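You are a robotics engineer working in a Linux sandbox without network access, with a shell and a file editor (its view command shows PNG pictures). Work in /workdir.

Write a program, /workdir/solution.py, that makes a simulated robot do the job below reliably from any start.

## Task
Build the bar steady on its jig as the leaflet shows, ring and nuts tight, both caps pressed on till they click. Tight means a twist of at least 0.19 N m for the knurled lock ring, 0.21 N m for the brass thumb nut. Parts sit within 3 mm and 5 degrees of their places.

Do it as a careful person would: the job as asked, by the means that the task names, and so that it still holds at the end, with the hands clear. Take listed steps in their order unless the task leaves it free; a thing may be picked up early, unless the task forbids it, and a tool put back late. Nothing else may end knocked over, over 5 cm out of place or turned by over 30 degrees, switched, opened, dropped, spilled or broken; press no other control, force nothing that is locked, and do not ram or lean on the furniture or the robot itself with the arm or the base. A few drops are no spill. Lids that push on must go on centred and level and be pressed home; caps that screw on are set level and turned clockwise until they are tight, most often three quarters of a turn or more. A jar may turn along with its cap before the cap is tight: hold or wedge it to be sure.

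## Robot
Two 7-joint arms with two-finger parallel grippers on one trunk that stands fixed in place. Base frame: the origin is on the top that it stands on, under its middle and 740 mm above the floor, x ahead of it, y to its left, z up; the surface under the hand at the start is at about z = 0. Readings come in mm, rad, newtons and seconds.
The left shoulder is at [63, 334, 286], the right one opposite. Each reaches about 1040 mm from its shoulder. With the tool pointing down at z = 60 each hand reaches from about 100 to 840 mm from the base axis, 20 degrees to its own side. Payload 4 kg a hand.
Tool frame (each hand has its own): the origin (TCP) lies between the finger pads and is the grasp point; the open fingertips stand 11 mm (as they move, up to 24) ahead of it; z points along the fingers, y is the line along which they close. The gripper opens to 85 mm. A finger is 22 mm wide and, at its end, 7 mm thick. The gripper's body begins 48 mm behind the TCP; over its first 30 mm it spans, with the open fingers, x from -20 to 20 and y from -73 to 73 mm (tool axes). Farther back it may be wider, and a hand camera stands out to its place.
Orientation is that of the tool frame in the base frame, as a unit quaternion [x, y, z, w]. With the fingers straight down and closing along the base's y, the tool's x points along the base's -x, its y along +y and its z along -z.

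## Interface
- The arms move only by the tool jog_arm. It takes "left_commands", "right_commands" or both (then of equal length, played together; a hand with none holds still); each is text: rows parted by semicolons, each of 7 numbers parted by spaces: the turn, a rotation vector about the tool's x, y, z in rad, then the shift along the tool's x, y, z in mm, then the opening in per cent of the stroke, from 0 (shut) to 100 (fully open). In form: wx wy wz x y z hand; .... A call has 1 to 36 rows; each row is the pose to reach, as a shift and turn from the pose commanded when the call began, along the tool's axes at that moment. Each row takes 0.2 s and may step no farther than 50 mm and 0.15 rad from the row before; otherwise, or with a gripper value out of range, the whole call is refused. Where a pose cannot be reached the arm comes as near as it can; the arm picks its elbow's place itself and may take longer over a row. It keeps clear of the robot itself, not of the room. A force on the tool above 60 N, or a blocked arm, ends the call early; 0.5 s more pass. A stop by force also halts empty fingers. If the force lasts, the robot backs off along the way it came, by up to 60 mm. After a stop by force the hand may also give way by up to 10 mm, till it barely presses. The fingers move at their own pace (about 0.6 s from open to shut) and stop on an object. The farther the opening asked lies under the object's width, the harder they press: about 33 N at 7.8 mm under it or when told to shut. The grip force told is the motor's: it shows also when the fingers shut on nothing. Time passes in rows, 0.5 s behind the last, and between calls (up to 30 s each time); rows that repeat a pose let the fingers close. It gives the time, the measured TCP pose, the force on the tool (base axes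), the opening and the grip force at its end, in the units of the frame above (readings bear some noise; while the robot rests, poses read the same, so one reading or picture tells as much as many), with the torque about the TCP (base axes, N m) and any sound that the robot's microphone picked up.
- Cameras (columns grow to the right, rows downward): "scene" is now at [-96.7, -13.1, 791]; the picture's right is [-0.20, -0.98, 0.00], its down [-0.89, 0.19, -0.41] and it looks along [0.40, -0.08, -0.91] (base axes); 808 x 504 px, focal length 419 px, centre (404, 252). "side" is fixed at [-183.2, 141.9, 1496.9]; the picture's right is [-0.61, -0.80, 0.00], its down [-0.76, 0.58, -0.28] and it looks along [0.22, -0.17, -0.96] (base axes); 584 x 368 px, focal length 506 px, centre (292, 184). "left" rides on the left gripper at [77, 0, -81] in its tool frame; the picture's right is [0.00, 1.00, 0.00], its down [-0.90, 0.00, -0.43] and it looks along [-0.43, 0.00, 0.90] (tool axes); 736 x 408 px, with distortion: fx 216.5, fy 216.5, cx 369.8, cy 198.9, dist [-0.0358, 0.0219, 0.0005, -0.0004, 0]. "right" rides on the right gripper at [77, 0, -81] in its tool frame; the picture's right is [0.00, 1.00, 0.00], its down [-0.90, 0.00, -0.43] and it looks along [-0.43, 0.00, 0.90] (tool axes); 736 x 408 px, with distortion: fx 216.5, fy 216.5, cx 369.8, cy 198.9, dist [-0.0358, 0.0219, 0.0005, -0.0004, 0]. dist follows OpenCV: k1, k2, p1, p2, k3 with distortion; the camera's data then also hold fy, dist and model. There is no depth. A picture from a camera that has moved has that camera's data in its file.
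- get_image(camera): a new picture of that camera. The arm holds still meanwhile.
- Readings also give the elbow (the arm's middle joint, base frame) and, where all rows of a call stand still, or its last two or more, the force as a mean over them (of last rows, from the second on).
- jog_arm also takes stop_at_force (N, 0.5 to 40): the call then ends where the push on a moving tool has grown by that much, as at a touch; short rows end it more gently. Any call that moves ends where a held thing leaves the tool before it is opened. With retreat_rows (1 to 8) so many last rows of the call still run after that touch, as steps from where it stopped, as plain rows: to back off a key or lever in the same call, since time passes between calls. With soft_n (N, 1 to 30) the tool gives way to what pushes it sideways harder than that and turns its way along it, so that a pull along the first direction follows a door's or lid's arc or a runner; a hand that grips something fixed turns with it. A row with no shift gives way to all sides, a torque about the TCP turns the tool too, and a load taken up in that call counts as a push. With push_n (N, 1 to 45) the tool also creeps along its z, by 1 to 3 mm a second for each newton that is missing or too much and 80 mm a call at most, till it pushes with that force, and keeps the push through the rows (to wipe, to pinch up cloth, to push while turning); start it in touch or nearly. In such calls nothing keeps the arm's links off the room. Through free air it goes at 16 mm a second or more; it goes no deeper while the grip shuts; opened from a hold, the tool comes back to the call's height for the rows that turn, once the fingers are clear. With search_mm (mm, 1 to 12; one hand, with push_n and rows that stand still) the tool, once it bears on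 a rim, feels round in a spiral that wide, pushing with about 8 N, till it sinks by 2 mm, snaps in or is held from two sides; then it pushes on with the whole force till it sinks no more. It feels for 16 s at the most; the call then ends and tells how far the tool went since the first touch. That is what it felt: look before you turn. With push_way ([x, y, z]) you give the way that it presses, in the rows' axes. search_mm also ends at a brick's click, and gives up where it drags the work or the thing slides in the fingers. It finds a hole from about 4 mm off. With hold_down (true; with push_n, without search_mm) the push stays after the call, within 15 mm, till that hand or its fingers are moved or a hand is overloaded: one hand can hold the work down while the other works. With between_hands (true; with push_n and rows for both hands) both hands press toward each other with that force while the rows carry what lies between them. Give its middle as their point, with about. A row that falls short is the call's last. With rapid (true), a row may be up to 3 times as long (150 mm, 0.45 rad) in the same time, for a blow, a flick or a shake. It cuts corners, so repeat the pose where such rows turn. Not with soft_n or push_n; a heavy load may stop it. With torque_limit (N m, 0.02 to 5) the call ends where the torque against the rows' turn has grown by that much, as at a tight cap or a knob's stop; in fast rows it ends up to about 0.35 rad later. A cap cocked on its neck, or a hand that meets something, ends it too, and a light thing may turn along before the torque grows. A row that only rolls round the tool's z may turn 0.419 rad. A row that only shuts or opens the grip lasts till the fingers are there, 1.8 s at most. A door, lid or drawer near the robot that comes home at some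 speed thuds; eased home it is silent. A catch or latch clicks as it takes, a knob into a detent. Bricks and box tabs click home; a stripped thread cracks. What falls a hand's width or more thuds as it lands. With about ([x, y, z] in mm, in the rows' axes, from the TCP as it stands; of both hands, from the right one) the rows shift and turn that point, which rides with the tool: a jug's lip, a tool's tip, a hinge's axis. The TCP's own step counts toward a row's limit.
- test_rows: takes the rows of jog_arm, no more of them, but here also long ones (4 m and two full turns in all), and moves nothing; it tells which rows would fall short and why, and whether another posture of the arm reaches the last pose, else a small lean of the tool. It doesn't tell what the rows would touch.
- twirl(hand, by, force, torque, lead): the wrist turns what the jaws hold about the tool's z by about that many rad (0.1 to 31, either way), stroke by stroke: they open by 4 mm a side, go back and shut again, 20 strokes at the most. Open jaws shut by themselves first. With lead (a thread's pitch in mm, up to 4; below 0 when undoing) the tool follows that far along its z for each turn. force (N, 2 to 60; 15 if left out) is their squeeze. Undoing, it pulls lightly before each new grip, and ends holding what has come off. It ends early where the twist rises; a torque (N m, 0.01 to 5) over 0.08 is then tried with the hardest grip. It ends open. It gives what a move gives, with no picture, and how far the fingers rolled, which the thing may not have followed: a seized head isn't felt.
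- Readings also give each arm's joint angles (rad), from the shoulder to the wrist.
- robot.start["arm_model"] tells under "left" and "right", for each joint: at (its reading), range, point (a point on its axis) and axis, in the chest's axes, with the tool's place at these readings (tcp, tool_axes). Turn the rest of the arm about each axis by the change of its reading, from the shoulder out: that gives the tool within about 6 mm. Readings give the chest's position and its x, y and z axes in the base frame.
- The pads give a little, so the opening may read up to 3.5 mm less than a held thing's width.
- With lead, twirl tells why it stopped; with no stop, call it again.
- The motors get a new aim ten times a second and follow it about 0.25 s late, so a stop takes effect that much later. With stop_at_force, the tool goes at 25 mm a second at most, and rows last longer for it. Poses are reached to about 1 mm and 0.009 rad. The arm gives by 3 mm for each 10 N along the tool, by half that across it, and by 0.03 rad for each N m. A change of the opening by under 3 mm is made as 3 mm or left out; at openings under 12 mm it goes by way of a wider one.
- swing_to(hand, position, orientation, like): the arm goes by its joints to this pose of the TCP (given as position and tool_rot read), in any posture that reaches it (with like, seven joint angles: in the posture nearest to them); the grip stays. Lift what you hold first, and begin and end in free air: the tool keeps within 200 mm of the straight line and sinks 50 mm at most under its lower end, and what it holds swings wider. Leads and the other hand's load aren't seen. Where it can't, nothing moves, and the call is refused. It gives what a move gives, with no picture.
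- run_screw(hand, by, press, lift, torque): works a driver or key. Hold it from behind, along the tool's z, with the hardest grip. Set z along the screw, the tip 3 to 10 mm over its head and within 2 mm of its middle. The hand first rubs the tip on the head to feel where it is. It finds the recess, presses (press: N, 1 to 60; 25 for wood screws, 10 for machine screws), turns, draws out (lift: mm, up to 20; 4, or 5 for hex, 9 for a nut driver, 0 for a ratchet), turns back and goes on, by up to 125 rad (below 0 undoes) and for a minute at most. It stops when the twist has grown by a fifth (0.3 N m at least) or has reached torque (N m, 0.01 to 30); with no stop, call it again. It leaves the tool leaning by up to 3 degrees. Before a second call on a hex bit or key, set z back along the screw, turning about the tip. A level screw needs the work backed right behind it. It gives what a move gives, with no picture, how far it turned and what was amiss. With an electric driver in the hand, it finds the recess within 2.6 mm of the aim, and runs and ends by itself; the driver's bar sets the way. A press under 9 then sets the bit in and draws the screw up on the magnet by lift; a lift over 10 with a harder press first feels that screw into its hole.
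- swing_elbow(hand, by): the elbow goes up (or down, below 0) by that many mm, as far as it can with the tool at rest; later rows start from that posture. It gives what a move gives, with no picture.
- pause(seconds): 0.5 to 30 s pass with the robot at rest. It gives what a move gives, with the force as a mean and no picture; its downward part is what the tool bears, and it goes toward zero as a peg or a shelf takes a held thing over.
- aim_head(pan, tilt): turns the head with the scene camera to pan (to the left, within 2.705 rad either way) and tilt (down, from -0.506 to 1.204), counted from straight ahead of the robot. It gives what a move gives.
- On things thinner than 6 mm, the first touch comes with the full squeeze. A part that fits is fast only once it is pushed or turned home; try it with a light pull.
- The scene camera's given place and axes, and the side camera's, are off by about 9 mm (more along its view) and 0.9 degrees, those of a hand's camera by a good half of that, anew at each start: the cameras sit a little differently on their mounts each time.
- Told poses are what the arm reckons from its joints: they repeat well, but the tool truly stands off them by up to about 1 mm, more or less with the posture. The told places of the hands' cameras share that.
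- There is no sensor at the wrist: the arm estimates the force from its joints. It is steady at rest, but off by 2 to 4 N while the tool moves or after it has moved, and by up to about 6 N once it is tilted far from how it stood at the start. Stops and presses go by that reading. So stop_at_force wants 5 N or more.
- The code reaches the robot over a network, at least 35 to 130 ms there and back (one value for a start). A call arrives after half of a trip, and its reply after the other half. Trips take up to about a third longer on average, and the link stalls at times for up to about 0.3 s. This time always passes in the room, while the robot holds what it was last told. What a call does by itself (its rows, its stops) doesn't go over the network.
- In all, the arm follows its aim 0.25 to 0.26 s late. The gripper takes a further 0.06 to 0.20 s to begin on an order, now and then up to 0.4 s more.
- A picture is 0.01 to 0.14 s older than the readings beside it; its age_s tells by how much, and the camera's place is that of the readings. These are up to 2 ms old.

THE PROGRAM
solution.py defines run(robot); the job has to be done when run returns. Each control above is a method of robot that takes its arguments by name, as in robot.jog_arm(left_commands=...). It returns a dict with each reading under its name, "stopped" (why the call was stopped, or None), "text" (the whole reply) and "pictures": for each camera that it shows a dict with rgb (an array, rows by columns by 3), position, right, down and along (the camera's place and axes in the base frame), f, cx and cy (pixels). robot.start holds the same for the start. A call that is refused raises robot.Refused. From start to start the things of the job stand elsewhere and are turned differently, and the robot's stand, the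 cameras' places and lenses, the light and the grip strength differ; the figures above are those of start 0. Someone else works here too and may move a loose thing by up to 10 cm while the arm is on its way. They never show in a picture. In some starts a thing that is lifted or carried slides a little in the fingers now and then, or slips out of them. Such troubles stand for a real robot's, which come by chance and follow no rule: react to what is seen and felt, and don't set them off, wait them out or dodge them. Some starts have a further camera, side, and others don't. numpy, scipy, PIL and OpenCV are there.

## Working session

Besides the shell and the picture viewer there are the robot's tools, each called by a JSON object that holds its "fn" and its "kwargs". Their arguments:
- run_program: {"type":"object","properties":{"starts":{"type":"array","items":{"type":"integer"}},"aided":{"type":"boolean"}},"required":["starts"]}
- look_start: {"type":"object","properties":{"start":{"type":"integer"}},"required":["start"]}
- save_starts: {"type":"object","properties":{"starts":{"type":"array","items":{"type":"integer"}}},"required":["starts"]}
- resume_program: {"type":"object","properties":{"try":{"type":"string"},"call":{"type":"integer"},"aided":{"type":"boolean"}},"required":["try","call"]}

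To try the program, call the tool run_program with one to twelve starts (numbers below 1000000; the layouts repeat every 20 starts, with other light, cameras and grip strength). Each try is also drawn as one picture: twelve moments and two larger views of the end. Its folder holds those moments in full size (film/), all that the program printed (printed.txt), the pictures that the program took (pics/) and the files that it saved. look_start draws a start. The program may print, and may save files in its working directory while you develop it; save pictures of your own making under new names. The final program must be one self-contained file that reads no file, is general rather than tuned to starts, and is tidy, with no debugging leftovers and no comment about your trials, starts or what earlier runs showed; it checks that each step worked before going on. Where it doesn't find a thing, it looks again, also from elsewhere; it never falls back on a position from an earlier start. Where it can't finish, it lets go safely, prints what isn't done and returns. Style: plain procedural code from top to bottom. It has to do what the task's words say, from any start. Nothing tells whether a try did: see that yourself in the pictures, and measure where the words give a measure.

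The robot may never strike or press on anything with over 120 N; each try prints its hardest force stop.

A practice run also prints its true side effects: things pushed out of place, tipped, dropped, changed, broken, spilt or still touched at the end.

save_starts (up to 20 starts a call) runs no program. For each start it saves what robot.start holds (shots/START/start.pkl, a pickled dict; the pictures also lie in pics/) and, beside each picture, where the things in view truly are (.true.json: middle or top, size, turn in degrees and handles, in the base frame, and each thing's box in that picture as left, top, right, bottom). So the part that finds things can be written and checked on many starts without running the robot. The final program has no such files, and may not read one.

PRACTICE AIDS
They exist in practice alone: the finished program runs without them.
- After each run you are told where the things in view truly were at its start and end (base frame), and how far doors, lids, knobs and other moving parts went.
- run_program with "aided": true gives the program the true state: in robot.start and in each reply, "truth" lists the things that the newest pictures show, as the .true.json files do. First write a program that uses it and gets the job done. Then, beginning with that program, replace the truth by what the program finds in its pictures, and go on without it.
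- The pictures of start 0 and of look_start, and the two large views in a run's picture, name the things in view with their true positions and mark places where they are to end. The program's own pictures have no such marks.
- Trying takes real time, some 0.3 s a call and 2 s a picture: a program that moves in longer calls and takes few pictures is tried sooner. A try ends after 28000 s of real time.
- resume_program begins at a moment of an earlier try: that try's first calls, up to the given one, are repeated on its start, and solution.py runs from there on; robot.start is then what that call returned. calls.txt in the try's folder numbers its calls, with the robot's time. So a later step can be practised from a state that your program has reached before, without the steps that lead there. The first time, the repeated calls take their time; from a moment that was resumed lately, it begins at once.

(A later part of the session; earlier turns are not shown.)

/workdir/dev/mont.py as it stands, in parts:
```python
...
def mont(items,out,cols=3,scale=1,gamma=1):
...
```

```bash
cd /workdir && cat src/p6_fetch.py
```

```text
# ---------------------------------------------------------------- fetching
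# `job.held` is the part in the fingers, in the tool's frame. `job.low` is a hand that is down among the things,
# with the place that it came from. `job.astray` is the place where a part was last had before a mishap.

def note_hold(hold, thing):
    hand, balls = hold.hand, balls_of(thing)
    tilt, lean, turn = righting(hold, thing)
    balls[:, :3] = (balls[:, :3] - place_now(hand)) @ axes_now(hand)
    job.held = SimpleNamespace(kind=thing.kind, width=thing.width, on_edge=thing.on_edge, hand=hand, grasp=hold.grasp,
                               origin=(thing.pose[:3] - place_now(hand)) @ axes_now(hand), balls=balls,
                               axes=axes_now(hand).T @ axes_of(thing), tilt=tilt, lean=lean, turn=turn)
    job.held.origin[1] = 0
    forget(thing)


def held_pose():
    """The pose of the held part while it is upright."""
    hand = job.held.hand
    return np.array([*place_now(hand) + axes_now(hand) @ job.held.origin, heading_of(axes_now(hand)) + job.held.turn])


def has_hold(hand, width):
    return -3.5 < width_now(hand) - width < 2


def be_sure_of_hold():
    if not has_hold(job.held.hand, job.held.width):
        raise Trouble(f"the {job.held.kind} slipped out of the fingers")


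def let_go(hand, play):
    set_opening(hand, width_now(hand) + play)
    job.held = None


def draw_back(place=None):
    """Takes the hand that is low back to where it came from, or to a place on the way there."""
    hand, came_from = job.low
    for _ in range(3):
        if not move(hand, came_from if place is None else place, axes_now(hand))["stopped"] or job.held:
            break
    if job.held:
        be_sure_of_hold()
    job.low = None


def feel_to(hand, place, axes):
    """Moves the tool to a place, or until it bears on something; returns how far it stays from the place."""
    left = np.linalg.norm(place - place_now(hand))
    while True:
        stopped = move(hand, place, axes, step=5, stop_at_force=7)["stopped"]
        before, left = left, np.linalg.norm(place - place_now(hand))
        if not stopped or left < 1.5 or before - left < 1.5 or "left the tool" in stopped:
            return left


def shift_in_fingers(view, kind, pose, way, across, least, most):
    """How far along a way from a pose a held part sits, and how well the edges bear that out."""
    outline, turn = KINDS[kind].outline, about_z(pose[3])
    start = sharpest(view, outline, turn, pose[:3] + np.arange(least, most, 0.5)[:, None] * way)
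    (along, _), share = fit_outline(outline, lambda trial: [(view, turn, start + trial @ [way, across])],
                                    (0, 0), (2, 1), (2, 1.5))
    return (start - pose[:3]) @ way + along, share


def seen_again(hand, thing):
    """A part as a hand's camera shows it now: found near its place, or else fitted to the edges there."""
    view = look(hand)
    forget(thing)
    alike = [new for new in view.found if new.kind == thing.kind and apart(new.pose, thing.pose) < 40]
    if alike:
        return min(alike, key=lambda new: apart(new.pose, thing.pose))
    pose, share = fit_part(view, thing.kind, thing.pose)
    new = thing_at(thing.kind, pose, doubt=0.7)
    if share < 0.85 * KINDS[thing.kind].share or any(overlap(new, found) for found in view.found):
        if thing.kind in job.dropped:
            job.loose += filter(None, [examine(thing.kind, waist_of(thing))])
        raise Trouble(f"the {thing.kind} is not where it was seen")
    job.loose.append(new)
    return new


def come_close(hold, thing):
    """Brings a hand before a part and looks at it from there. Returns the hold and the part as now seen."""
    for _ in range(3):
        go(hold.hand, hold.place - BACK * hold.axes[:, 2], hold.axes)
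        if thing.stray:
            return hold, thing
        new, period = seen_again(hold.hand, thing), KINDS[thing.kind].period
        turn = wrapped(new.pose[3] - thing.pose[3], period) if period else 0
        holds = holds_on(hold.hand, new, things_balls(new), [hold.heading + turn], [hold.tilt], [hold.shift], hold.play)
        if not holds:
            raise Trouble(f"there is no room to take the {thing.kind} from this side")
        if np.linalg.norm(holds[0].place - hold.place) < 15 and abs(turn) < 10:
            return holds[0], new
        hold, thing = holds[0], new
    raise Trouble(f"the {thing.kind} does not stay where it is seen")


def is_upside_down(hold, thing):
    """Feels whether a part's narrow end is on top."""
    part = KINDS[thing.kind]
    if feel_to(hold.hand, hold.place + (part.high - part.boss + 0.5 - part.hold) * UP, hold.axes) > 1.5:
        return False
    set_opening(hold.hand, 0)
    width = width_now(hold.hand)
    set_opening(hold.hand, part.width + hold.play)
    trace("top", thing.kind, width=width)
    return 0.4 * part.width < width < part.width - 4


def close_on(hold, thing, exact):
    """Feels down to a part and shuts the fingers on it. Returns the part as it sits there, or None if they miss it."""
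    hand, kind = hold.hand, thing.kind
    leeway = 8 if thing.stray else 3
    if any(feel_to(hand, hold.place - short * hold.axes[:, 2], hold.axes) > leeway for short in (6, 0)):
        return None
    set_opening(hand, 0)
    if thing.stray or not has_hold(hand, thing.width):
        return thing if abs(width_now(hand) - thing.width) < 3.5 else None
    if (hold.tilt or hold.shift) and not exact:
        return thing
    ahead, across, _ = about_z(hold.heading).T
    pose = thing.pose + [*across * (across @ (place_now(hand) - thing.pose[:3])), 0]
    shift, _ = shift_in_fingers(picture(hand), kind, pose, ahead, across, -8, 8)
    trace("grip", kind, shift=shift)
    return thing_at(kind, pose + [*shift * ahead, 0]) if abs(shift) < 3.5 else None


def pick_up(hold, thing, exact):
    hand, kind, part = hold.hand, thing.kind, KINDS[thing.kind]
    job.failed.append(hold)
    hold, thing = come_close(hold, thing)
    set_opening(hand, thing.width + hold.play)
    if not can_move(hand, hold.place, hold.axes):
        raise Trouble(f"the {hand} hand does not reach the {kind}")
    back = -hold.axes[:, 2]
    move(hand, hold.place + 75 * back, hold.axes)
    job.low = hand, hold.place + BACK * back
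    may_be_flipped = kind in job.dropped and part.boss and not thing.lean
    if may_be_flipped and not (hold.tilt or hold.shift) and is_upside_down(hold, thing):
        thing.pose[2], thing.lean, thing.stray = thing.pose[2] + part.high, 180.0, True
        raise Trouble(f"the {kind} lies upside down")
    gripped = close_on(hold, thing, exact)
    if gripped is None:
        set_opening(hand, thing.width + hold.play)
        draw_back()
        if thing.stray:
            forget(thing)
            job.astray = waist_of(thing)
        else:
            look(hand)
        raise Trouble(f"the fingers did not close on the middle of the {kind}")
    job.failed.pop()
    forget(thing)
    note_hold(hold, gripped)
    if kind == "link" and thing.pose[2] == LINK_REST_TOP:
        job.rest = np.vstack([job.rest, balls_of(thing) - [0, 0, 8, 0]])
    draw_back(with_room(hand, hold.place + min(LIFT / back[2], BACK) * back, job.low[1], hold.axes))


def ways_to_take(thing, shift=0):
    """The holds on a part; where it is hemmed in, also off its middle and with the fingers opened less."""
    things, off_middle = things_balls(thing), LINK_SHIFTS if thing.kind == "link" else (0, -6, 6)
    for shifts, play in ((np.unique([0, shift]), PLAY), (off_middle, PLAY / 2)):
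        holds = [hold for hand in HANDS for hold in holds_on(hand, thing, things, None, TILTS, shifts, play)]
        if holds:
            break
    return holds


def way_out(thing):
    """A short free way along the bench to where a part can be taken, and a hold in which the shut fingers cover its
    middle or its leading edge."""
    things, top = things_balls(thing), points_of(thing, KINDS[thing.kind].body)[..., 2].max()
    fixed = np.vstack([things, MAST, *(job.idle[hand][:7] for hand in HANDS)])
    leads, tilts, headings = grid([0, 0.5 * thing.width], [0, 30, -30], np.arange(0, 360, 30)).T
    axes = pointing_down(headings, tilts)
    for far, heading in grid([25, 50, 80], np.arange(0, 360, 30)):
        ahead = about_z(heading)[:, 0]
        balls = balls_of(thing) + np.linspace(0, far, 8)[:, None, None] * [*ahead, 0]
        gaps = np.minimum(gap_between(balls, fixed), room_gap(balls).min(1))
        if gaps.min() < min(gaps[0], 0) - 1.5:
            continue
        places = waist_of(thing) * [1, 1, 0] + leads[:, None] * ahead + top * UP - fingertip(0) * axes[:, :, 2]
        path = grid([0, far / 2, far], [0, 40, BACK]) @ [ahead, UP]
        for hand in HANDS:
            joints, ok = inverse(hand, (places[:, None] + path).reshape(-1, 3), np.repeat(axes, len(path), 0))
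            ok &= clearance(hand, joints, hand_balls(0), things) > 0
            ok = ok.reshape(len(places), -1).all(1) & (np.ptp(joints.reshape(len(places), -1, 7), axis=1).max(1) < 1.2)
            if ok.any() and ways_to_take(thing_at(thing.kind, thing.pose + [*far * ahead, 0], thing.lean)):
                return far * ahead, SimpleNamespace(hand=hand, place=places[ok.argmax()], axes=axes[ok.argmax()])
    raise Trouble(f"neither hand can take the {thing.kind} where it lies", 3)


def drag_out(thing):
    """Draws a part out of a nook, with the shut fingers pressed on its top."""
    forget(thing)
    way, hold = way_out(thing)
    hand, height = hold.hand, KINDS[thing.kind].high
    go(hand, hold.place + BACK * UP, hold.axes)
    set_opening(hand, 0)
    job.low, job.astray = (hand, hold.place + way + BACK * UP), waist_of(thing) + way
    feel_to(hand, hold.place - 0.7 * height * UP, hold.axes)
    jog(hand, rows_to(hand, place_now(hand) + way, hold.axes, 4, 0), push_n=5, push_way=(-UP @ hold.axes).tolist())
    draw_back()
    set_opening(hand, STROKE)
    raise Trouble(f"the {thing.kind} had to be drawn out of a nook", 2)


def free_spot(grasps):
    """Where on the bare bench the held part can be set down: the part as it will lie, and the hold there.

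    One of some grasps (hand, tilt, shift) has to be possible on it there, or a hold that brings it nearer to upright.
    """
    held, part, things = job.held, KINDS[job.held.kind], things_balls()
    room = 4 * ndimage.distance_transform_edt(np.pad(ndimage.median_filter(job.bare, 3), 1))[1:-1, 1:-1]
    spots, rooms = from_frame(job.jig, BENCH[::6, ::6].reshape(-1, 3)), room[::6, ::6].ravel()
    reach = np.max([np.abs(apart(spots, job.arms[hand].points[0]) - 460) for hand in (held.hand, grasps[0][0])], 0)
    merit = (np.minimum(rooms - part.size, 70) - 0.4 * np.maximum(reach - 120, 0)
             - 0.03 * apart(spots, job.jig) - 0.05 * apart(spots, place_now(held.hand)))

    def has_room(thing):
        balls = balls_of(thing)
        cells = np.clip((into_frame(job.jig, balls[:, :3]) - BENCH[0, 0])[:, :2] / 4, 0, np.array(room.shape) - 1)
        return (room[tuple(cells.astype(int).T)] > balls[:, 3] + 12).all() and gap_between(balls, things) > 15

    def is_handy(thing):
        if thing.lean:
            return any(righting(hold, thing)[1] < thing.lean for hold in ways_to_take(thing))
        return any(holds_on(hand, thing, things, None, [tilt], [shift]) for hand, tilt, shift in grasps)

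    merit -= 30 * (apart(spots, place_now(held.hand)) < 60)
    spots = spots[[k for k in np.argsort(-merit) if rooms[k] > part.width / 2 + 20]]
    for _ in range(80):
        if not len(spots):
            break
        standing = thing_at(held.kind, [*spots[0], 0])
        for hold in holds_on(held.hand, standing, things, np.arange(0, 360, 30), [held.tilt]):
            thing = thing_at(held.kind, [*spots[0], hold.heading + held.turn], held.lean)
            thing.pose[:3] += spots[0] - [*waist_of(thing)[:2], foot_of(thing)]
            if has_room(thing) and is_handy(thing):
                return thing, hold
        spots = spots[apart(spots, spots[0]) > 30]
    raise Trouble(f"there is no free spot for the {held.kind}")


def set_down(grasps):
    """Sets the held part on a free spot of the bench, as upright as the wrist can turn it."""
    held, hand, part = job.held, job.held.hand, KINDS[job.held.kind]
    thing, hold = free_spot(grasps)
    body, waist = ((points @ held.axes.T + held.origin) @ hold.axes.T
                   for points in (part.body, (part.boss + part.high) / 2 * UP))
    place, back = (waist_of(thing) - waist) * [1, 1, 0] - body[..., 2].min() * UP, -hold.axes[:, 2]
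    go(hand, with_room(hand, place + min(LIFT / back[2], BACK) * back, place + BACK * back, hold.axes), hold.axes)
    job.low = hand, place + BACK * back
    move(hand, place + 25 * UP, hold.axes)
    be_sure_of_hold()
    feel_to(hand, place - 5 * UP, hold.axes)
    let_go(hand, PLAY * (1 + held.on_edge))
    if held.on_edge:
        for nudge in (12 * UP, (PLAY + 12) * hold.axes[:, 1]):
            move(hand, place_now(hand) + nudge, hold.axes, step=8)
    draw_back()
    if thing.lean:
        job.astray = waist_of(thing)
        thing = examine(thing.kind, waist_of(thing), axes_of(thing)[:, 2])
        if not thing:
            raise Trouble(f"the {held.kind} did not stay where it was laid")
    job.loose, job.astray = job.loose + [thing], None


def fetch(kind, seat, placings):
    """Ends with a part of a kind held in a way that suits one of the holds `placings` at its seat.

    A part that can't be taken so where it lies is first carried to a free spot, and stood up by quarter turns.
    """
    period, grasps, best = KINDS[kind].period, list(dict.fromkeys(hold.grasp for hold in placings)), placings[0]

    def cost(hold, thing):
        if thing.stray:
            tilt, lean, _ = righting(hold, thing)
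            return hold.cost + lean / 4 + abs(tilt) / 15, False
        suits = [placing.cost for placing in placings if placing.grasp == hold.grasp
                 and (period < 360 or abs(wrapped(placing.heading - seat[3] - hold.heading + thing.pose[3])) < 5)]
        detour = best.cost + 6 + abs(best.tilt) / 7 + abs(best.shift) / 15
        return hold.cost + 2 * thing.doubt + min(suits + [detour]), bool(suits)

    for _ in range(10):
        if not any(thing.kind == kind for thing in job.loose):
            look_for(kind)
        choice = [thing for thing in job.loose if thing.kind == kind]
        choice = [thing for thing in choice if thing.stray] or choice
        options = [(*cost(hold, thing), hold, thing) for thing in choice for hold in ways_to_take(thing, best.shift)]
        _, suits, hold, thing = min(options, key=lambda option: option[0], default=(0, False, None, choice[0]))
        if not thing.examined and (hold is None or kind in job.dropped and not KINDS[kind].either_way):
            forget(thing)
            job.loose += filter(None, [examine(kind, waist_of(thing))])
        elif hold is None:
            drag_out(thing)
        else:
            pick_up(hold, thing, suits)
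            if suits:
                return
            set_down(grasps)
    raise Trouble(f"no hand gets a hold on the {kind} that suits its place", 3)
```

```bash
cd /workdir && cat src/p7_fit.py
```

```text
# ---------------------------------------------------------------- putting parts on

def step_of(kind, place, heading, entry, seat, lead=0.0, share=0.0):
    """A part's final pose on the jig, the height at which its foot meets the work and at which it is let go, its
    thread's lead, and the least share of its outline that shows once it is on (0: it is out of sight)."""
    return SimpleNamespace(kind=kind, pose=np.array([*place, heading], float), entry=entry, seat=seat, lead=lead,
                           share=share, clicks=kind.endswith("cap"), in_bore=kind in ("bearing", "spacer"))


STEPS = [
    step_of("sleeve", 12 * UP, 0, 34, 12, share=0.4),
    step_of("housing", 12 * UP, 0, 82, 12, share=0.5),
    step_of("bearing", 20 * UP, 0, 82, 57),
    step_of("spacer", 32 * UP, 0, 82, 57),
    step_of("bearing", 44 * UP, 0, 82, 57, share=0.5),
    step_of("lock ring", 57 * UP, 0, 82, 61, lead=1.5, share=0.62),
    *[step_of("link", about_z(turn) @ (STUD + PILLAR) / 2 + 22 * UP, turn + 90, 36, 22, share=0.7)
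      for turn in ARM_HEADINGS],
    *[step_of("nut", about_z(turn) @ STUD + 30 * UP, 0, 36, 36, lead=1.25, share=0.65) for turn in ARM_HEADINGS],
    step_of("red cap", NIPPLE + 30 * UP, 0, 38, 30, share=0.3),
    step_of("yellow cap", 74 * UP, 0, 82, 74, share=0.55),
]


def place_of(step, jig, height=None):
    """A step's final pose, or the one at a height over it. Parts on the housing follow its turn between the pins."""
    pose = np.array([*step.pose[:2], step.pose[2] if height is None else height, step.pose[3]])
    return on_pose(jig, on_pose(np.array([0, 0, 0, job.housing_turn]), pose))


def placings_for(step):
    """The holds in which a step's part can be put on, the easiest first. All have the same tilt and shift: those of
    the hand that holds it, or else 0 unless there is little room for that."""
    seated = thing_at(step.kind, place_of(step, job.jig, step.seat))
    things = things_balls(*(thing for thing in job.loose if thing.stray and thing.kind == step.kind))
    manners = product(TILTS[:1 if step.in_bore else None], LINK_SHIFTS[:3] if step.kind == "link" else [0])
    holds = []
    for tilt, shift in [job.held.grasp[1:]] if job.held else manners:
        found = [hold for hand in HANDS for hold in holds_on(hand, seated, things, None, [tilt], [shift], 12)]
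        holds += [hold for hold in found if not step.lead or with_stroke(hold, found) >= 30]
        if any(hold.cost < 10 for hold in holds):
            break
    if not holds:
        raise Trouble(f"no hand gets to the place of the {step.kind}", 2 if job.held else PATIENCE)
    holds.sort(key=lambda hold: hold.cost)
    return [hold for hold in holds if hold.grasp[1:] == holds[0].grasp[1:]]


def with_stroke(hold, holds):
    """Notes and returns how far a hand can turn clockwise from a hold; a short stroke makes the hold dearer."""
    hold.stroke, last = -15, hold
    while last and hold.stroke < 165:
        hold.stroke += 15
        last = next((then for then in holds
                     if then.hand == hold.hand and abs(wrapped(last.heading - 15 - then.heading)) < 1
                     and np.abs(then.joints - last.joints).max() < 0.6 and abs(then.joints[6]) < 2.75), None)
    hold.cost += (165 - hold.stroke) / 20
    return hold.stroke


def jig_in(view, thing):
    """The jig's pose as a hand's picture shows it round what is built and round one more part."""
    bare = without(view, all_clouds(job.built + [thing]))
    jig, share = fit_pose(bare, jig_outline(), job.jig, (2, 2, 2, 0.5), (3, 2, 1.5))
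    return jig if share > 0.4 else job.jig


def measure(hand):
    """Measures in one picture how far the held part has slid in the fingers; returns the jig's pose in that picture."""
    view = picture(hand)
    slide, share = shift_in_fingers(view, job.held.kind, held_pose(), -UP, axes_now(hand)[:, 1], -3, 12)
    if share > 0.35 and abs(slide) > 1.2:
        job.held.origin -= slide * axes_now(hand)[2]
    jig = jig_in(view, thing_at(job.held.kind, held_pose()))
    trace("measure", job.held.kind, slide=slide, share=share, jig=jig - job.jig)
    return jig


def tool_for(hold, seat, height):
    """The tool's place and axes, much as in a hold, that bring the held part's foot to a height over its seat."""
    period = KINDS[job.held.kind].period
    turn = wrapped(seat[3] - hold.heading - job.held.turn, period) if period else 0
    axes = pointing_down(hold.heading + turn, hold.tilt)
    return np.array([*seat[:2], height]) - axes @ job.held.origin, axes


def push(hold, force, **extras):
    return jog(hold.hand, [[0] * 6] * 3, push_n=force, push_way=(-hold.axes[2]).tolist(), **extras)


def put_on(step, hold):
    """Brings the held part over its place and lowers it to its seat, feeling for the way in where it meets a rim."""
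    hand, kind, period = hold.hand, step.kind, KINDS[step.kind].period

    def is_home():
        trace("touch", kind, miss=held_pose()[:3] - seat[:3], sounds=job.sounds)
        be_sure_of_hold()
        return "snap" in job.sounds if step.clicks else held_pose()[2] < seat[2] + 2.5 and apart(held_pose(), seat) < 5

    seat = place_of(step, job.jig, step.seat)
    go(hand, with_room(hand, tool_for(hold, seat, step.entry + 25)[0], hold.place + BACK * UP, hold.axes), hold.axes)
    job.low = hand, hold.place + BACK * UP
    for turn in (0, 2.5, -2.5) if period == 360 else (0, 0):
        move(hand, *tool_for(hold, seat, step.entry + 17), step=25)
        be_sure_of_hold()
        seat, job.sounds = place_of(step, measure(hand), step.seat) + [0, 0, 0, turn], ""
        move(hand, *tool_for(hold, seat, step.entry + 5))
        be_sure_of_hold()
        if feel_to(hand, *tool_for(hold, seat, seat[2] - 5)) < 1.5 and step.lead:
            raise Trouble(f"the {kind} does not meet its thread", 2)
        if is_home():
            return
        on_pins = period == 360 and held_pose()[2] < seat[2] + 9 and held_pose()[2] > seat[2] + 4.5
        for extras in ({},) if on_pins else ({}, {"search_mm": 4}):
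            push(hold, 16 if step.clicks else 11, **extras)
            if is_home():
                return
        move(hand, place_now(hand) + (step.entry + 8 - held_pose()[2]) * UP, axes_now(hand), step=10)
    job.failed.append(hold)
    raise Trouble(f"the {kind} does not go on", 2)


def reach_for(step, hold, grip):
    """Brings the fingers to a part that is at its place already, as if they had just put it there."""
    hand, part = hold.hand, KINDS[step.kind]
    go(hand, hold.place + BACK * UP, hold.axes)
    set_opening(hand, part.width + hold.play)
    job.low = hand, hold.place + BACK * UP
    feel_to(hand, hold.place, hold.axes)
    if grip:
        set_opening(hand, 0)
        note_hold(hold, thing_at(step.kind, place_of(step, job.jig, step.seat)))
        be_sure_of_hold()


def turn_about(hold, pivot, angle, sink=0.0, parts=1, rows=1):
    """Turns the tool clockwise about the vertical through a point of its own frame while it sinks, in parts of some
    rows or more. Returns the twists that it reads after the parts."""
    down, rows = -hold.axes[2], max(int(abs(angle) / parts / (0.145 if hold.tilt else 0.41)) + 1, rows)
    shares = np.linspace(0, 1 / parts, rows + 1)[1:, None]
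    path = np.hstack([shares * angle * down, shares * sink * down + pivot - about(shares * angle * down) @ pivot])
    return np.array([jog(hold.hand, path)[hold.hand + "_moment"][2] for _ in range(parts)])


def screw_on(step, hold):
    """Runs the held part down its thread stroke by stroke, and then tightens it with slow strokes in which the
    fingers slip on it with their hardest grip. The twist is told from that of the open fingers on their way back."""
    hand, stroke, travel = hold.hand, np.radians(hold.stroke), step.seat - step.pose[2]
    aside = (place_of(step, job.jig)[:3] - hold.place) * [1, 1, 0]
    middle, pivot = np.array([*held_pose()[:2], place_now(hand)[2]]) - aside, aside @ hold.axes
    sink, parts = step.lead * stroke / (2 * np.pi), round(hold.stroke / 20)
    job.astray = place_of(step, job.jig)[:3]

    def grip_anew(depth, parts):
        let_go(hand, 11)
        free = turn_about(hold, pivot, -stroke, parts=parts)
        move(hand, middle - min(depth, travel) * UP, hold.axes)
        set_opening(hand, 0)
        if not has_hold(hand, KINDS[step.kind].width):
            let_go(hand, PLAY)
            raise Trouble(f"the {step.kind} is gone from its thread", 2)
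        return free.mean()

    for depth in np.arange(0, travel + 0.6 * step.lead, sink):
        if depth:
            grip_anew(depth, 1)
        turn_about(hold, pivot, stroke, sink * (depth < travel))
    twists = []
    while len(twists) < 130:
        free = grip_anew(travel, parts)
        twists += list(turn_about(hold, pivot, stroke, parts=parts, rows=9) - free)
        grip = job.now[hand + "_finger_force"]
        trace("twist", step.kind, twist=np.mean(twists[-parts:]), grip=grip)
        is_hard = min(np.mean(twists[-8:]), np.mean(twists[-16:])) > 0.33
        needed = 16 if is_hard else round(np.interp(grip, [22, 30], [72, 32]))
        if len(twists) >= needed and np.mean(twists[-needed:]) > 0.003 * grip:
            job.astray = None
            return
    let_go(hand, 11)
    raise Trouble(f"the {step.kind} does not get tight", 4)


def tamp(step, hold):
    """Feels whether a part let go in the housing's bore has gone down below its rim; takes one that sticks again."""
    hand = hold.hand
    move(hand, place_now(hand) + 24 * UP, axes_now(hand))
    set_opening(hand, 36)
    rim = np.array([*place_now(hand)[:2], HOUSING_TOP + fingertip(36)])
    feel_to(hand, rim - 3 * UP, axes_now(hand))
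    trace("tamp", step.kind, miss=place_now(hand)[2] - rim[2])
    if place_now(hand)[2] > rim[2] + 2.5:
        draw_back()
        reach_for(step, hold, True)
        raise Trouble(f"the {step.kind} sticks in the housing's mouth", 2)


def is_at_place(thing, step, above):
    """Whether a part stands at its step's place, at most so much too high."""
    wanted, period = place_of(step, job.jig), KINDS[step.kind].period
    return (not thing.lean and apart(thing.pose, wanted) < 4 and thing.pose[2] < wanted[2] + above
            and (not period or abs(wrapped(thing.pose[3] - wanted[3], period)) < 4))


def shows_at_place(step, view, height=None):
    """Whether a picture shows a step's part at its place, or at a height over it, and the part's turn on the jig."""
    part = KINDS[step.kind]
    jig = jig_in(view, thing_at(step.kind, place_of(step, job.jig, height)))
    wanted = place_of(step, jig, height)
    pose, share = fit_pose(view, part.outline, wanted, (2, 2, 2, 2 if part.period else 1e-3), (2, 2, 1.5))
    trace("check", step.kind, miss=pose - wanted, share=share)
    return share > step.share and apart(pose, wanted) < 2.5 and pose[2] < wanted[2] + 2, pose[3] - jig[3]


def check(step, hand):
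    """Looks at a part that has been put on, in doubt from several sides, and notes it as built."""
    is_there, turn = shows_at_place(step, picture(hand)) if step.share else (True, 0)
    if not is_there:
        place = place_of(step, job.jig)[:3]
        thing = examine(step.kind, place + KINDS[step.kind].high / 2 * UP)
        if not thing or not is_at_place(thing, step, 3.5):
            job.astray = place
            raise Trouble(f"the {step.kind} does not sit right", 2)
    elif step.kind == "housing":
        job.housing_turn = np.clip(turn, -1.5, 1.5)
    job.built.append(thing_at(step.kind, place_of(step, job.jig)))


def has_got_on(step, hold):
    """After a mishap: looks for the part, and tells whether it has come to rest at its place."""
    place, job.astray = job.astray, None
    job.dropped.add(step.kind)
    if step.lead and apart(place, hold.place) < 40:
        go(hold.hand, hold.place + 70 * UP, hold.axes)
        view = picture(hold.hand)
        if any(shows_at_place(step, view, height)[0] for height in np.linspace(step.pose[2], step.seat, 3)):
            return True
    thing = look_round(step.kind, place)
    if thing is None:
        return step.in_bore and apart(place, job.jig) < 15
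    if step.clicks or not is_at_place(thing, step, step.seat - step.pose[2] + 3.5):
        return False
    forget(thing)
    return True


def do_step(step):
    placings, seat = placings_for(step), place_of(step, job.jig, step.seat)
    hold = placings[0]
    if job.astray is not None and has_got_on(step, hold):
        reach_for(step, hold, bool(step.lead))
    else:
        fetch(step.kind, seat, placings)
        period = KINDS[step.kind].period
        hold = next((hold for hold in placings_for(step) if hold.grasp == job.held.grasp
                     and (not period or abs(wrapped(hold.heading + job.held.turn - seat[3], period)) < 10)), None)
        if hold is None:
            raise Trouble(f"the {step.kind} is not held as its place needs")
        put_on(step, hold)
    if step.lead:
        screw_on(step, hold)
    let_go(hold.hand, 11)
    if step.in_bore:
        tamp(step, hold)
    draw_back(place_now(hold.hand) + 70 * UP)
    check(step, hold.hand)
```

View /workdir/runs/032_start120/film.png

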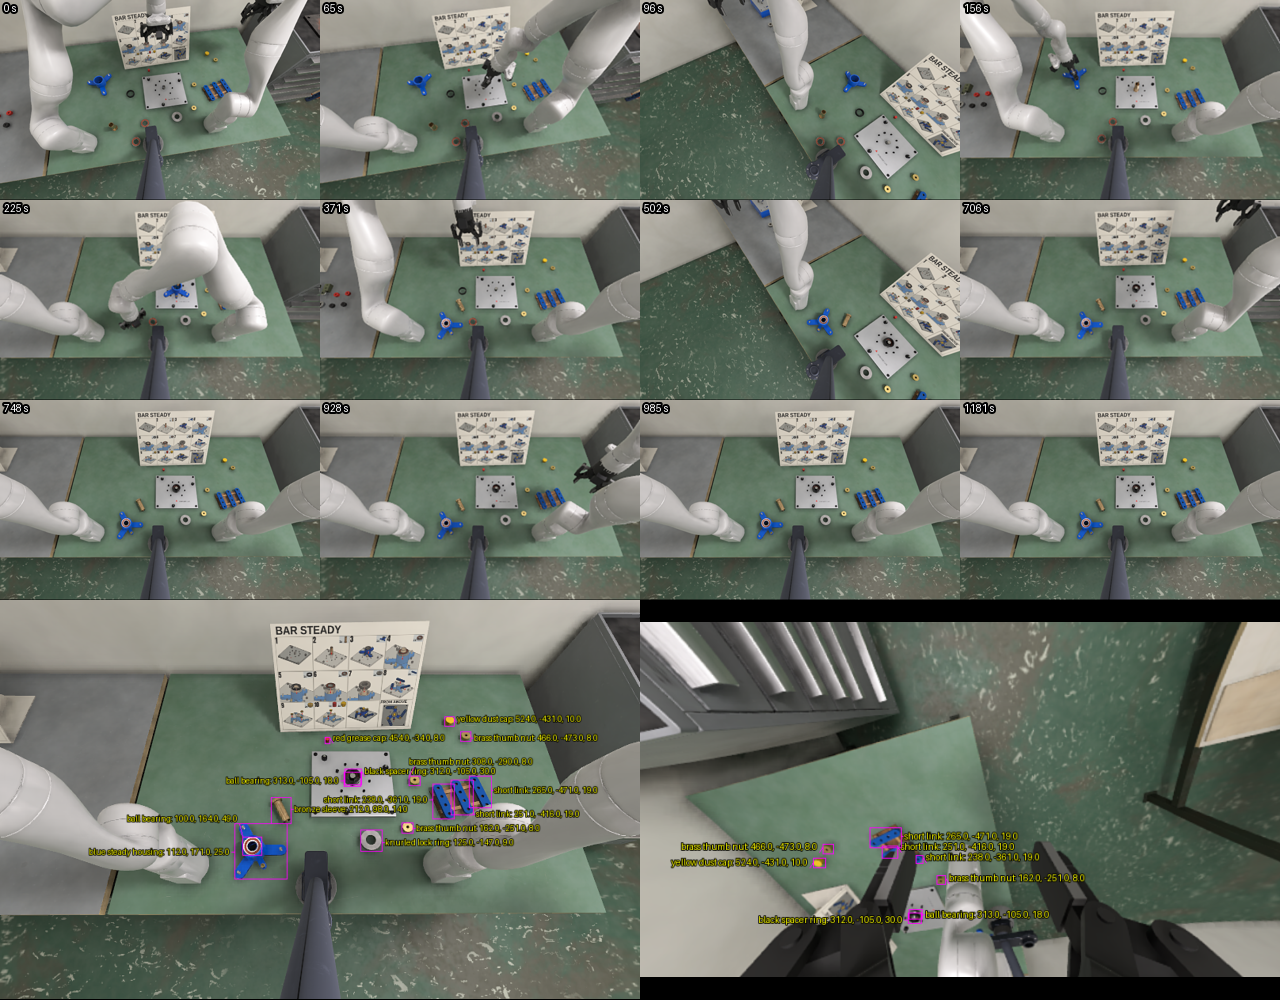

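```bash
cd /workdir && sed -n 105,215p runs/032_start120/calls.txt | cut -c1-220
```

```text
105 224.9 s jog_arm
106 225.9 s jog_arm
107 227.7 s jog_arm
108 227.8 s get_image
109 228.8 s jog_arm
110 231.8 s swing_to
111 232.7 s swing_to
112 233.5 s jog_arm
113 233.6 s get_image
114 234.5 s jog_arm
115 235.8 s jog_arm
116 236.9 s jog_arm
117 237.9 s jog_arm
118 239.1 s jog_arm
119 255.9 s jog_arm
120 257.0 s jog_arm
121 257.8 s jog_arm
122 257.9 s get_image
123 258.8 s jog_arm
124 260.3 s jog_arm
125 261.4 s jog_arm
126 262.6 s jog_arm
127 279.4 s jog_arm
128 280.4 s jog_arm
129 281.5 s jog_arm
130 284.3 s swing_to
131 285.1 s jog_arm
132 287.4 s jog_arm
133 288.2 s jog_arm
134 289.6 s jog_arm
135 290.9 s jog_arm
136 292.4 s swing_to
137 292.5 s get_image
138 293.5 s jog_arm
139 293.7 s test_rows
140 294.5 s jog_arm
141 297.9 s jog_arm
142 298.9 s jog_arm
143 300.6 s jog_arm
144 300.7 s get_image
145 301.8 s jog_arm
146 303.9 s swing_to
147 305.3 s swing_to
148 306.1 s jog_arm
149 306.3 s get_image
150 307.1 s jog_arm
151 309.4 s jog_arm
152 310.5 s jog_arm
153 311.5 s jog_arm
154 312.3 s jog_arm
155 313.3 s jog_arm
156 314.9 s jog_arm
157 316.0 s jog_arm
158 317.2 s jog_arm
159 318.1 s swing_to
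160 319.4 s jog_arm
161 323.8 s jog_arm
162 325.5 s jog_arm
163 326.7 s jog_arm
164 329.6 s swing_to
165 330.4 s jog_arm
166 331.5 s jog_arm
167 333.2 s jog_arm
168 334.2 s jog_arm
169 335.5 s swing_to
170 335.6 s get_image
171 338.2 s swing_to
172 338.4 s get_image
173 341.7 s swing_to
174 343.0 s swing_to
175 343.1 s get_image
176 344.5 s swing_to
177 349.2 s swing_to
178 349.3 s get_image
179 357.2 s swing_to
180 361.8 s swing_to
181 363.3 s swing_to
182 366.5 s swing_to
183 370.9 s swing_to
184 373.3 s swing_to
185 373.4 s get_image
186 374.7 s jog_arm
187 374.8 s test_rows
188 375.7 s jog_arm
189 379.2 s jog_arm
190 380.2 s jog_arm
191 381.9 s jog_arm
192 383.0 s jog_arm
193 385.2 s swing_to
194 386.2 s jog_arm
195 388.3 s jog_arm
196 389.5 s jog_arm
197 390.6 s jog_arm
198 392.0 s jog_arm
199 394.4 s swing_to
200 394.6 s get_image
201 395.6 s jog_arm
202 395.7 s test_rows
203 396.6 s jog_arm
204 400.0 s jog_arm
205 401.0 s jog_arm
206 402.7 s jog_arm
207 402.8 s get_image
208 403.9 s jog_arm
209 406.4 s swing_to
210 407.5 s swing_to
211 408.3 s jog_arm
212 408.4 s get_image
213 409.2 s jog_arm
214 411.3 s jog_arm
215 412.3 s jog_arm
```

```bash
cd /workdir && cat dev/mont.py; cat dev/show.py; cat dev/mkres.py; cat dev/rec.py; cat dev/m_full.py; cat dev/build.sh
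```

```text
import sys,pickle,numpy as np
from PIL import Image, ImageDraw
def load(p):
    if p.endswith('.pkl'):
        r=pickle.load(open(p,'rb')); return list(r['pictures'].values())[0]['rgb']
    return np.array(Image.open(p).convert('RGB'))
def mont(items,out,cols=3,scale=1,gamma=1):
    ims=[]
    for it in items:
        p,box=(it if isinstance(it,tuple) else (it,None))
        a=load(p) if isinstance(p,str) else p
        if gamma!=1: a=(255*(a/255.)**gamma).astype(np.uint8)
        im=Image.fromarray(a)
        if box: im=im.crop(box)
        im=im.resize((int(im.width*scale),int(im.height*scale)),Image.BICUBIC)
        if isinstance(p,str): ImageDraw.Draw(im).text((3,3),p.split('/')[-1],fill=(255,255,0))
        ims.append(im)
    w=max(i.width for i in ims);h=max(i.height for i in ims)
    W=Image.new('RGB',(w*cols,h*((len(ims)+cols-1)//cols)))
    for k,im in enumerate(ims): W.paste(im,((k%cols)*w,(k//cols)*h))
    W.save(out)
# show.py run pNNN pNNN ... : montage of the pictures (full) ; option -c crop around image centre-ish
exec(open('dev/lib.py').read())
run=sys.argv[1]; ims=[]
k=float(os.environ.get('K',1)); box=os.environ.get('BOX')
for n in sys.argv[2:]:
    d=loadp('runs/%s/p%03d.pkl'%(run,int(n))); im=d['pic']['rgb']
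    if box: x0,y0,x1,y1=map(int,box.split(',')); im=im[y0:y1,x0:x1]
    im=cv2.resize(im,None,fx=k,fy=k,interpolation=cv2.INTER_CUBIC); cv2.putText(im,'%s %s %s'%(n,d['cam'],d['tag']),(2,12),0,0.45,(255,255,0)); ims.append(im)
mont(ims,'tmp/a.png',cols=int(os.environ.get('C',2)))
# mkres.py RUN PIC body.py : solution.py that restores the job state of a picture and runs body
exec(open('dev/lib.py').read())
import base64,zlib
run,n,body=sys.argv[1:4]
d=loadp('runs/%s/p%03d.pkl'%(run,int(n))); restore(d)
if 'bare' not in d['state']:
    def trace(*a,**k): pass
    for k in range(int(n)):
        e=loadp('runs/%s/p%03d.pkl'%(run,k))
        if e['tag'].startswith(('look','come')): v=restore(e); picture=lambda c:v; look(e['cam'])
    restore(d); job.parked={h:h!=d['cam'] for h in HANDS}; job.idle={h:arm_now(h) for h in HANDS}
st={k:v for k,v in vars(job).items() if k not in('robot','now','chance')}
code=''.join(open(f).read() for f in sorted(glob.glob('src/p*.py')))+open('dev/rec.py').read()+open('dev/m_full.py').read()
code+='\nimport base64,zlib\nSTATE=%r\n'%base64.b64encode(zlib.compress(pickle.dumps(st)))
code+='''def real_run(robot):
    vars(job).update(pickle.loads(zlib.decompress(base64.b64decode(STATE)))); job.robot=robot; job.chance=np.random.default_rng(0)
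    job.now=robot.pause(seconds=0.5); job.opening={h:width_now(h) for h in HANDS}
    body()
'''+open(body).read()
open('solution.py','w').write(code); print('call of picture',d['call'])


# ================================================================ DEV
import pickle, time
np.set_printoptions(precision=2, suppress=True, linewidth=200)
NAMES={'bronze sleeve':'sleeve','blue steady housing':'housing','ball bearing':'bearing','black spacer ring':'spacer','short link':'link','knurled lock ring':'lock ring','brass thumb nut':'nut','yellow dust cap':'yellow cap','red grease cap':'red cap'}
def true_thing(t):
    k=NAMES[t['name']]; p=np.array([*t['centre'][:2],t['foot_top_z'][0],t['yaw']],float)
    if k=='housing':
        p[3]+=90; p[:3]=from_frame(p,[-12,0,0])
    return thing_at(k,p)
class Rec:
    def __init__(s, robot):
        s.r=robot; s.start=robot.start; s.Refused=robot.Refused; s.n=0; s.k=0; s.tag=''; s.truth=robot.start.get('truth'); s.log=open('log.txt','w'); s.t=0
        s.keep(robot.start,'start')
    def keep(s,r,tag):
        for cam,p in r.get('pictures',{}).items():
            q=dict(p); q['png']=cv2.imencode('.png',q.pop('rgb'))[1]
            now=getattr(job,'now',r)
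            pickle.dump(dict(cam=cam,pic=q,truth=r.get('truth'),tag=tag,call=s.n,now={k:v for k,v in now.items() if k not in('pictures','text','truth','arm_model')},
                 jig=getattr(job,'jig',None),leaflet=getattr(job,'leaflet',None),fix=dict(getattr(job,'fix',{})),state={k:(np.packbits(v) if k in('bare','unseen') else v) for k,v in vars(job).items() if k not in('robot','now','chance')}),open('p%03d.pkl'%s.k,'wb')); s.k+=1
    def __getattr__(s,name):
        def call(**kw):
            t0=time.time()
            try: r=getattr(s.r,name)(**kw)
            except s.Refused as e:
                s.log.write('%d %s REFUSED %s %s\n'%(s.n,name,kw,e)); s.log.flush(); print('REFUSED',name,e); raise
            s.n+=1
            if 'truth' in r and r.get('pictures'): s.truth=r['truth']
            if name in('get_image','aim_head'): s.keep(r,s.tag)
            h=kw.get('hand') or ('left' if 'left_commands' in kw else 'right')
            line='%d %s %s'%(s.n,name,{k:v for k,v in kw.items() if 'commands' not in k and k not in('like','orientation','position')})
            if name=='get_image': line+=' p%03d %s'%(s.k-1,s.tag)
            elif name=='test_rows': line+=' '+r['text'][:200]
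            elif h+'_position' in r:
                line+=' %s t%.1f %s F%s M%s w%.1f g%.0f j%s'%(h[0],r['time'],r[h+'_position'],r[h+'_ft_force'],r[h+'_moment'],r[h+'_width'],r[h+'_finger_force'],np.array(r[h+'_joint angles']))
                if 'like' in kw: line+=' dj %.2f dp %.1f'%(np.abs(np.array(kw['like'])-r[h+'_joint angles']).max(),np.linalg.norm(np.array(kw['position'])-r[h+'_position']))
                ex={k[:70]:(v[:160] if isinstance(v,str) else v) for k,v in r.items() if not k.startswith(('left_','right_','chest','head','left j','right j')) and k not in ('time','text','truth','pictures') and v is not None}
                if ex: line+=' '+str(ex)
            s.log.write(line+' [%.1f]\n'%(time.time()-t0)); s.log.flush()
            return r
        return call
def trace(what,kind='',**kw):
    line='## %s %s '%(what,kind)+' '.join('%s=%s'%(k,np.round(v,2) if not isinstance(v,str) else v) for k,v in kw.items())
    job.robot.log.write(line+'\n'); job.robot.log.flush()
def tagged(name):
    f=globals()[name]
    def g(*a,**k):
        old=job.robot.tag; job.robot.tag=name+' '+' '.join(x if isinstance(x,str) else getattr(x,'kind','') for x in a)
        job.robot.log.write('>> '+job.robot.tag+' '+' '.join('%s h%.0f t%.0f c%.1f s%s'%(x.hand,x.heading,x.tilt,x.cost,getattr(x,'stroke','')) for x in a if hasattr(x,'cost'))+'\n')
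        try: return f(*a,**k)
        except Trouble as e:
            job.robot.log.write('!! %s: %s\n'%(name,e)); raise
        finally: job.robot.tag=old
    globals()[name]=g
for n in ('calibrate','look_for','come_close','pick_up','set_down','put_on','measure','check','screw_on','do_step','examine','look_round','has_got_on','reach_for','is_upside_down','look_from_above','drag_out'): tagged(n)
real_run=run
def run(robot):
    rb=Rec(robot)
    try: real_run(rb)
    finally:
        if hasattr(job,'now'): print('built',len(job.built),'t',job.now['time'],'calls',rb.n)
#!/bin/bash
# build.sh [main]  -> solution.py  (no argument: the final file, without the trace lines)
cd /workdir
if [ -z "$1" ]; then cat src/p*.py | grep -v '^ *trace(' > solution.py; else cat src/p*.py dev/rec.py dev/$1.py > solution.py; fi
python3 -m py_compile solution.py && wc -l solution.py
```

```bash
cd /workdir && ls runs/032_start120/pics/*.png | sed 's/.*\///' | tr '\n' ' ' | cut -c1-900; python3 - <<'E'
exec(open('dev/mont.py').read())
d='runs/032_start120/pics/'
import glob
fs=[f for f in sorted(glob.glob(d+'*.png')) if 100<int(f.split('/')[-1][:3])<180]
print(fs)
mont(fs,'tmp/a.png',cols=3,scale=0.8)
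E
```

```text
000_left.png 000_right.png 000_scene.png 000_side.png 001_scene.png 008_left.png 010_left.png 013_left.png 015_left.png 018_left.png 026_right.png 029_right.png 032_right.png 034_right.png 037_right.png 042_scene.png 044_scene.png 046_scene.png 048_scene.png 052_right.png 061_right.png 065_right.png 072_right.png 079_left.png 087_left.png 094_left.png 101_left.png 109_right.png 121_right.png 123_right.png 131_right.png 136_right.png 147_right.png 163_right.png 171_right.png 176_right.png 199_right.png 201_right.png 204_right.png 208_right.png 216_left.png 232_left.png 239_left.png 244_left.png 254_left.png 261_left.png 267_left.png 279_scene.png 282_right.png 284_right.png 286_right.png 288_right.png 291_right.png 293_right.png 297_scene.png 299_scene.png 302_right.png 304_right.png 311_left.png 315_right.png 317_right.png 319_right.png 321_right.png 323_right.png 326_right.png 331_left.
['runs/032_start120/pics/101_left.png', 'runs/032_start120/pics/109_right.png', 'runs/032_start120/pics/121_right.png', 'runs/032_start120/pics/123_right.png', 'runs/032_start120/pics/131_right.png', 'runs/032_start120/pics/136_right.png', 'runs/032_start120/pics/147_right.png', 'runs/032_start120/pics/163_right.png', 'runs/032_start120/pics/171_right.png', 'runs/032_start120/pics/176_right.png']
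```

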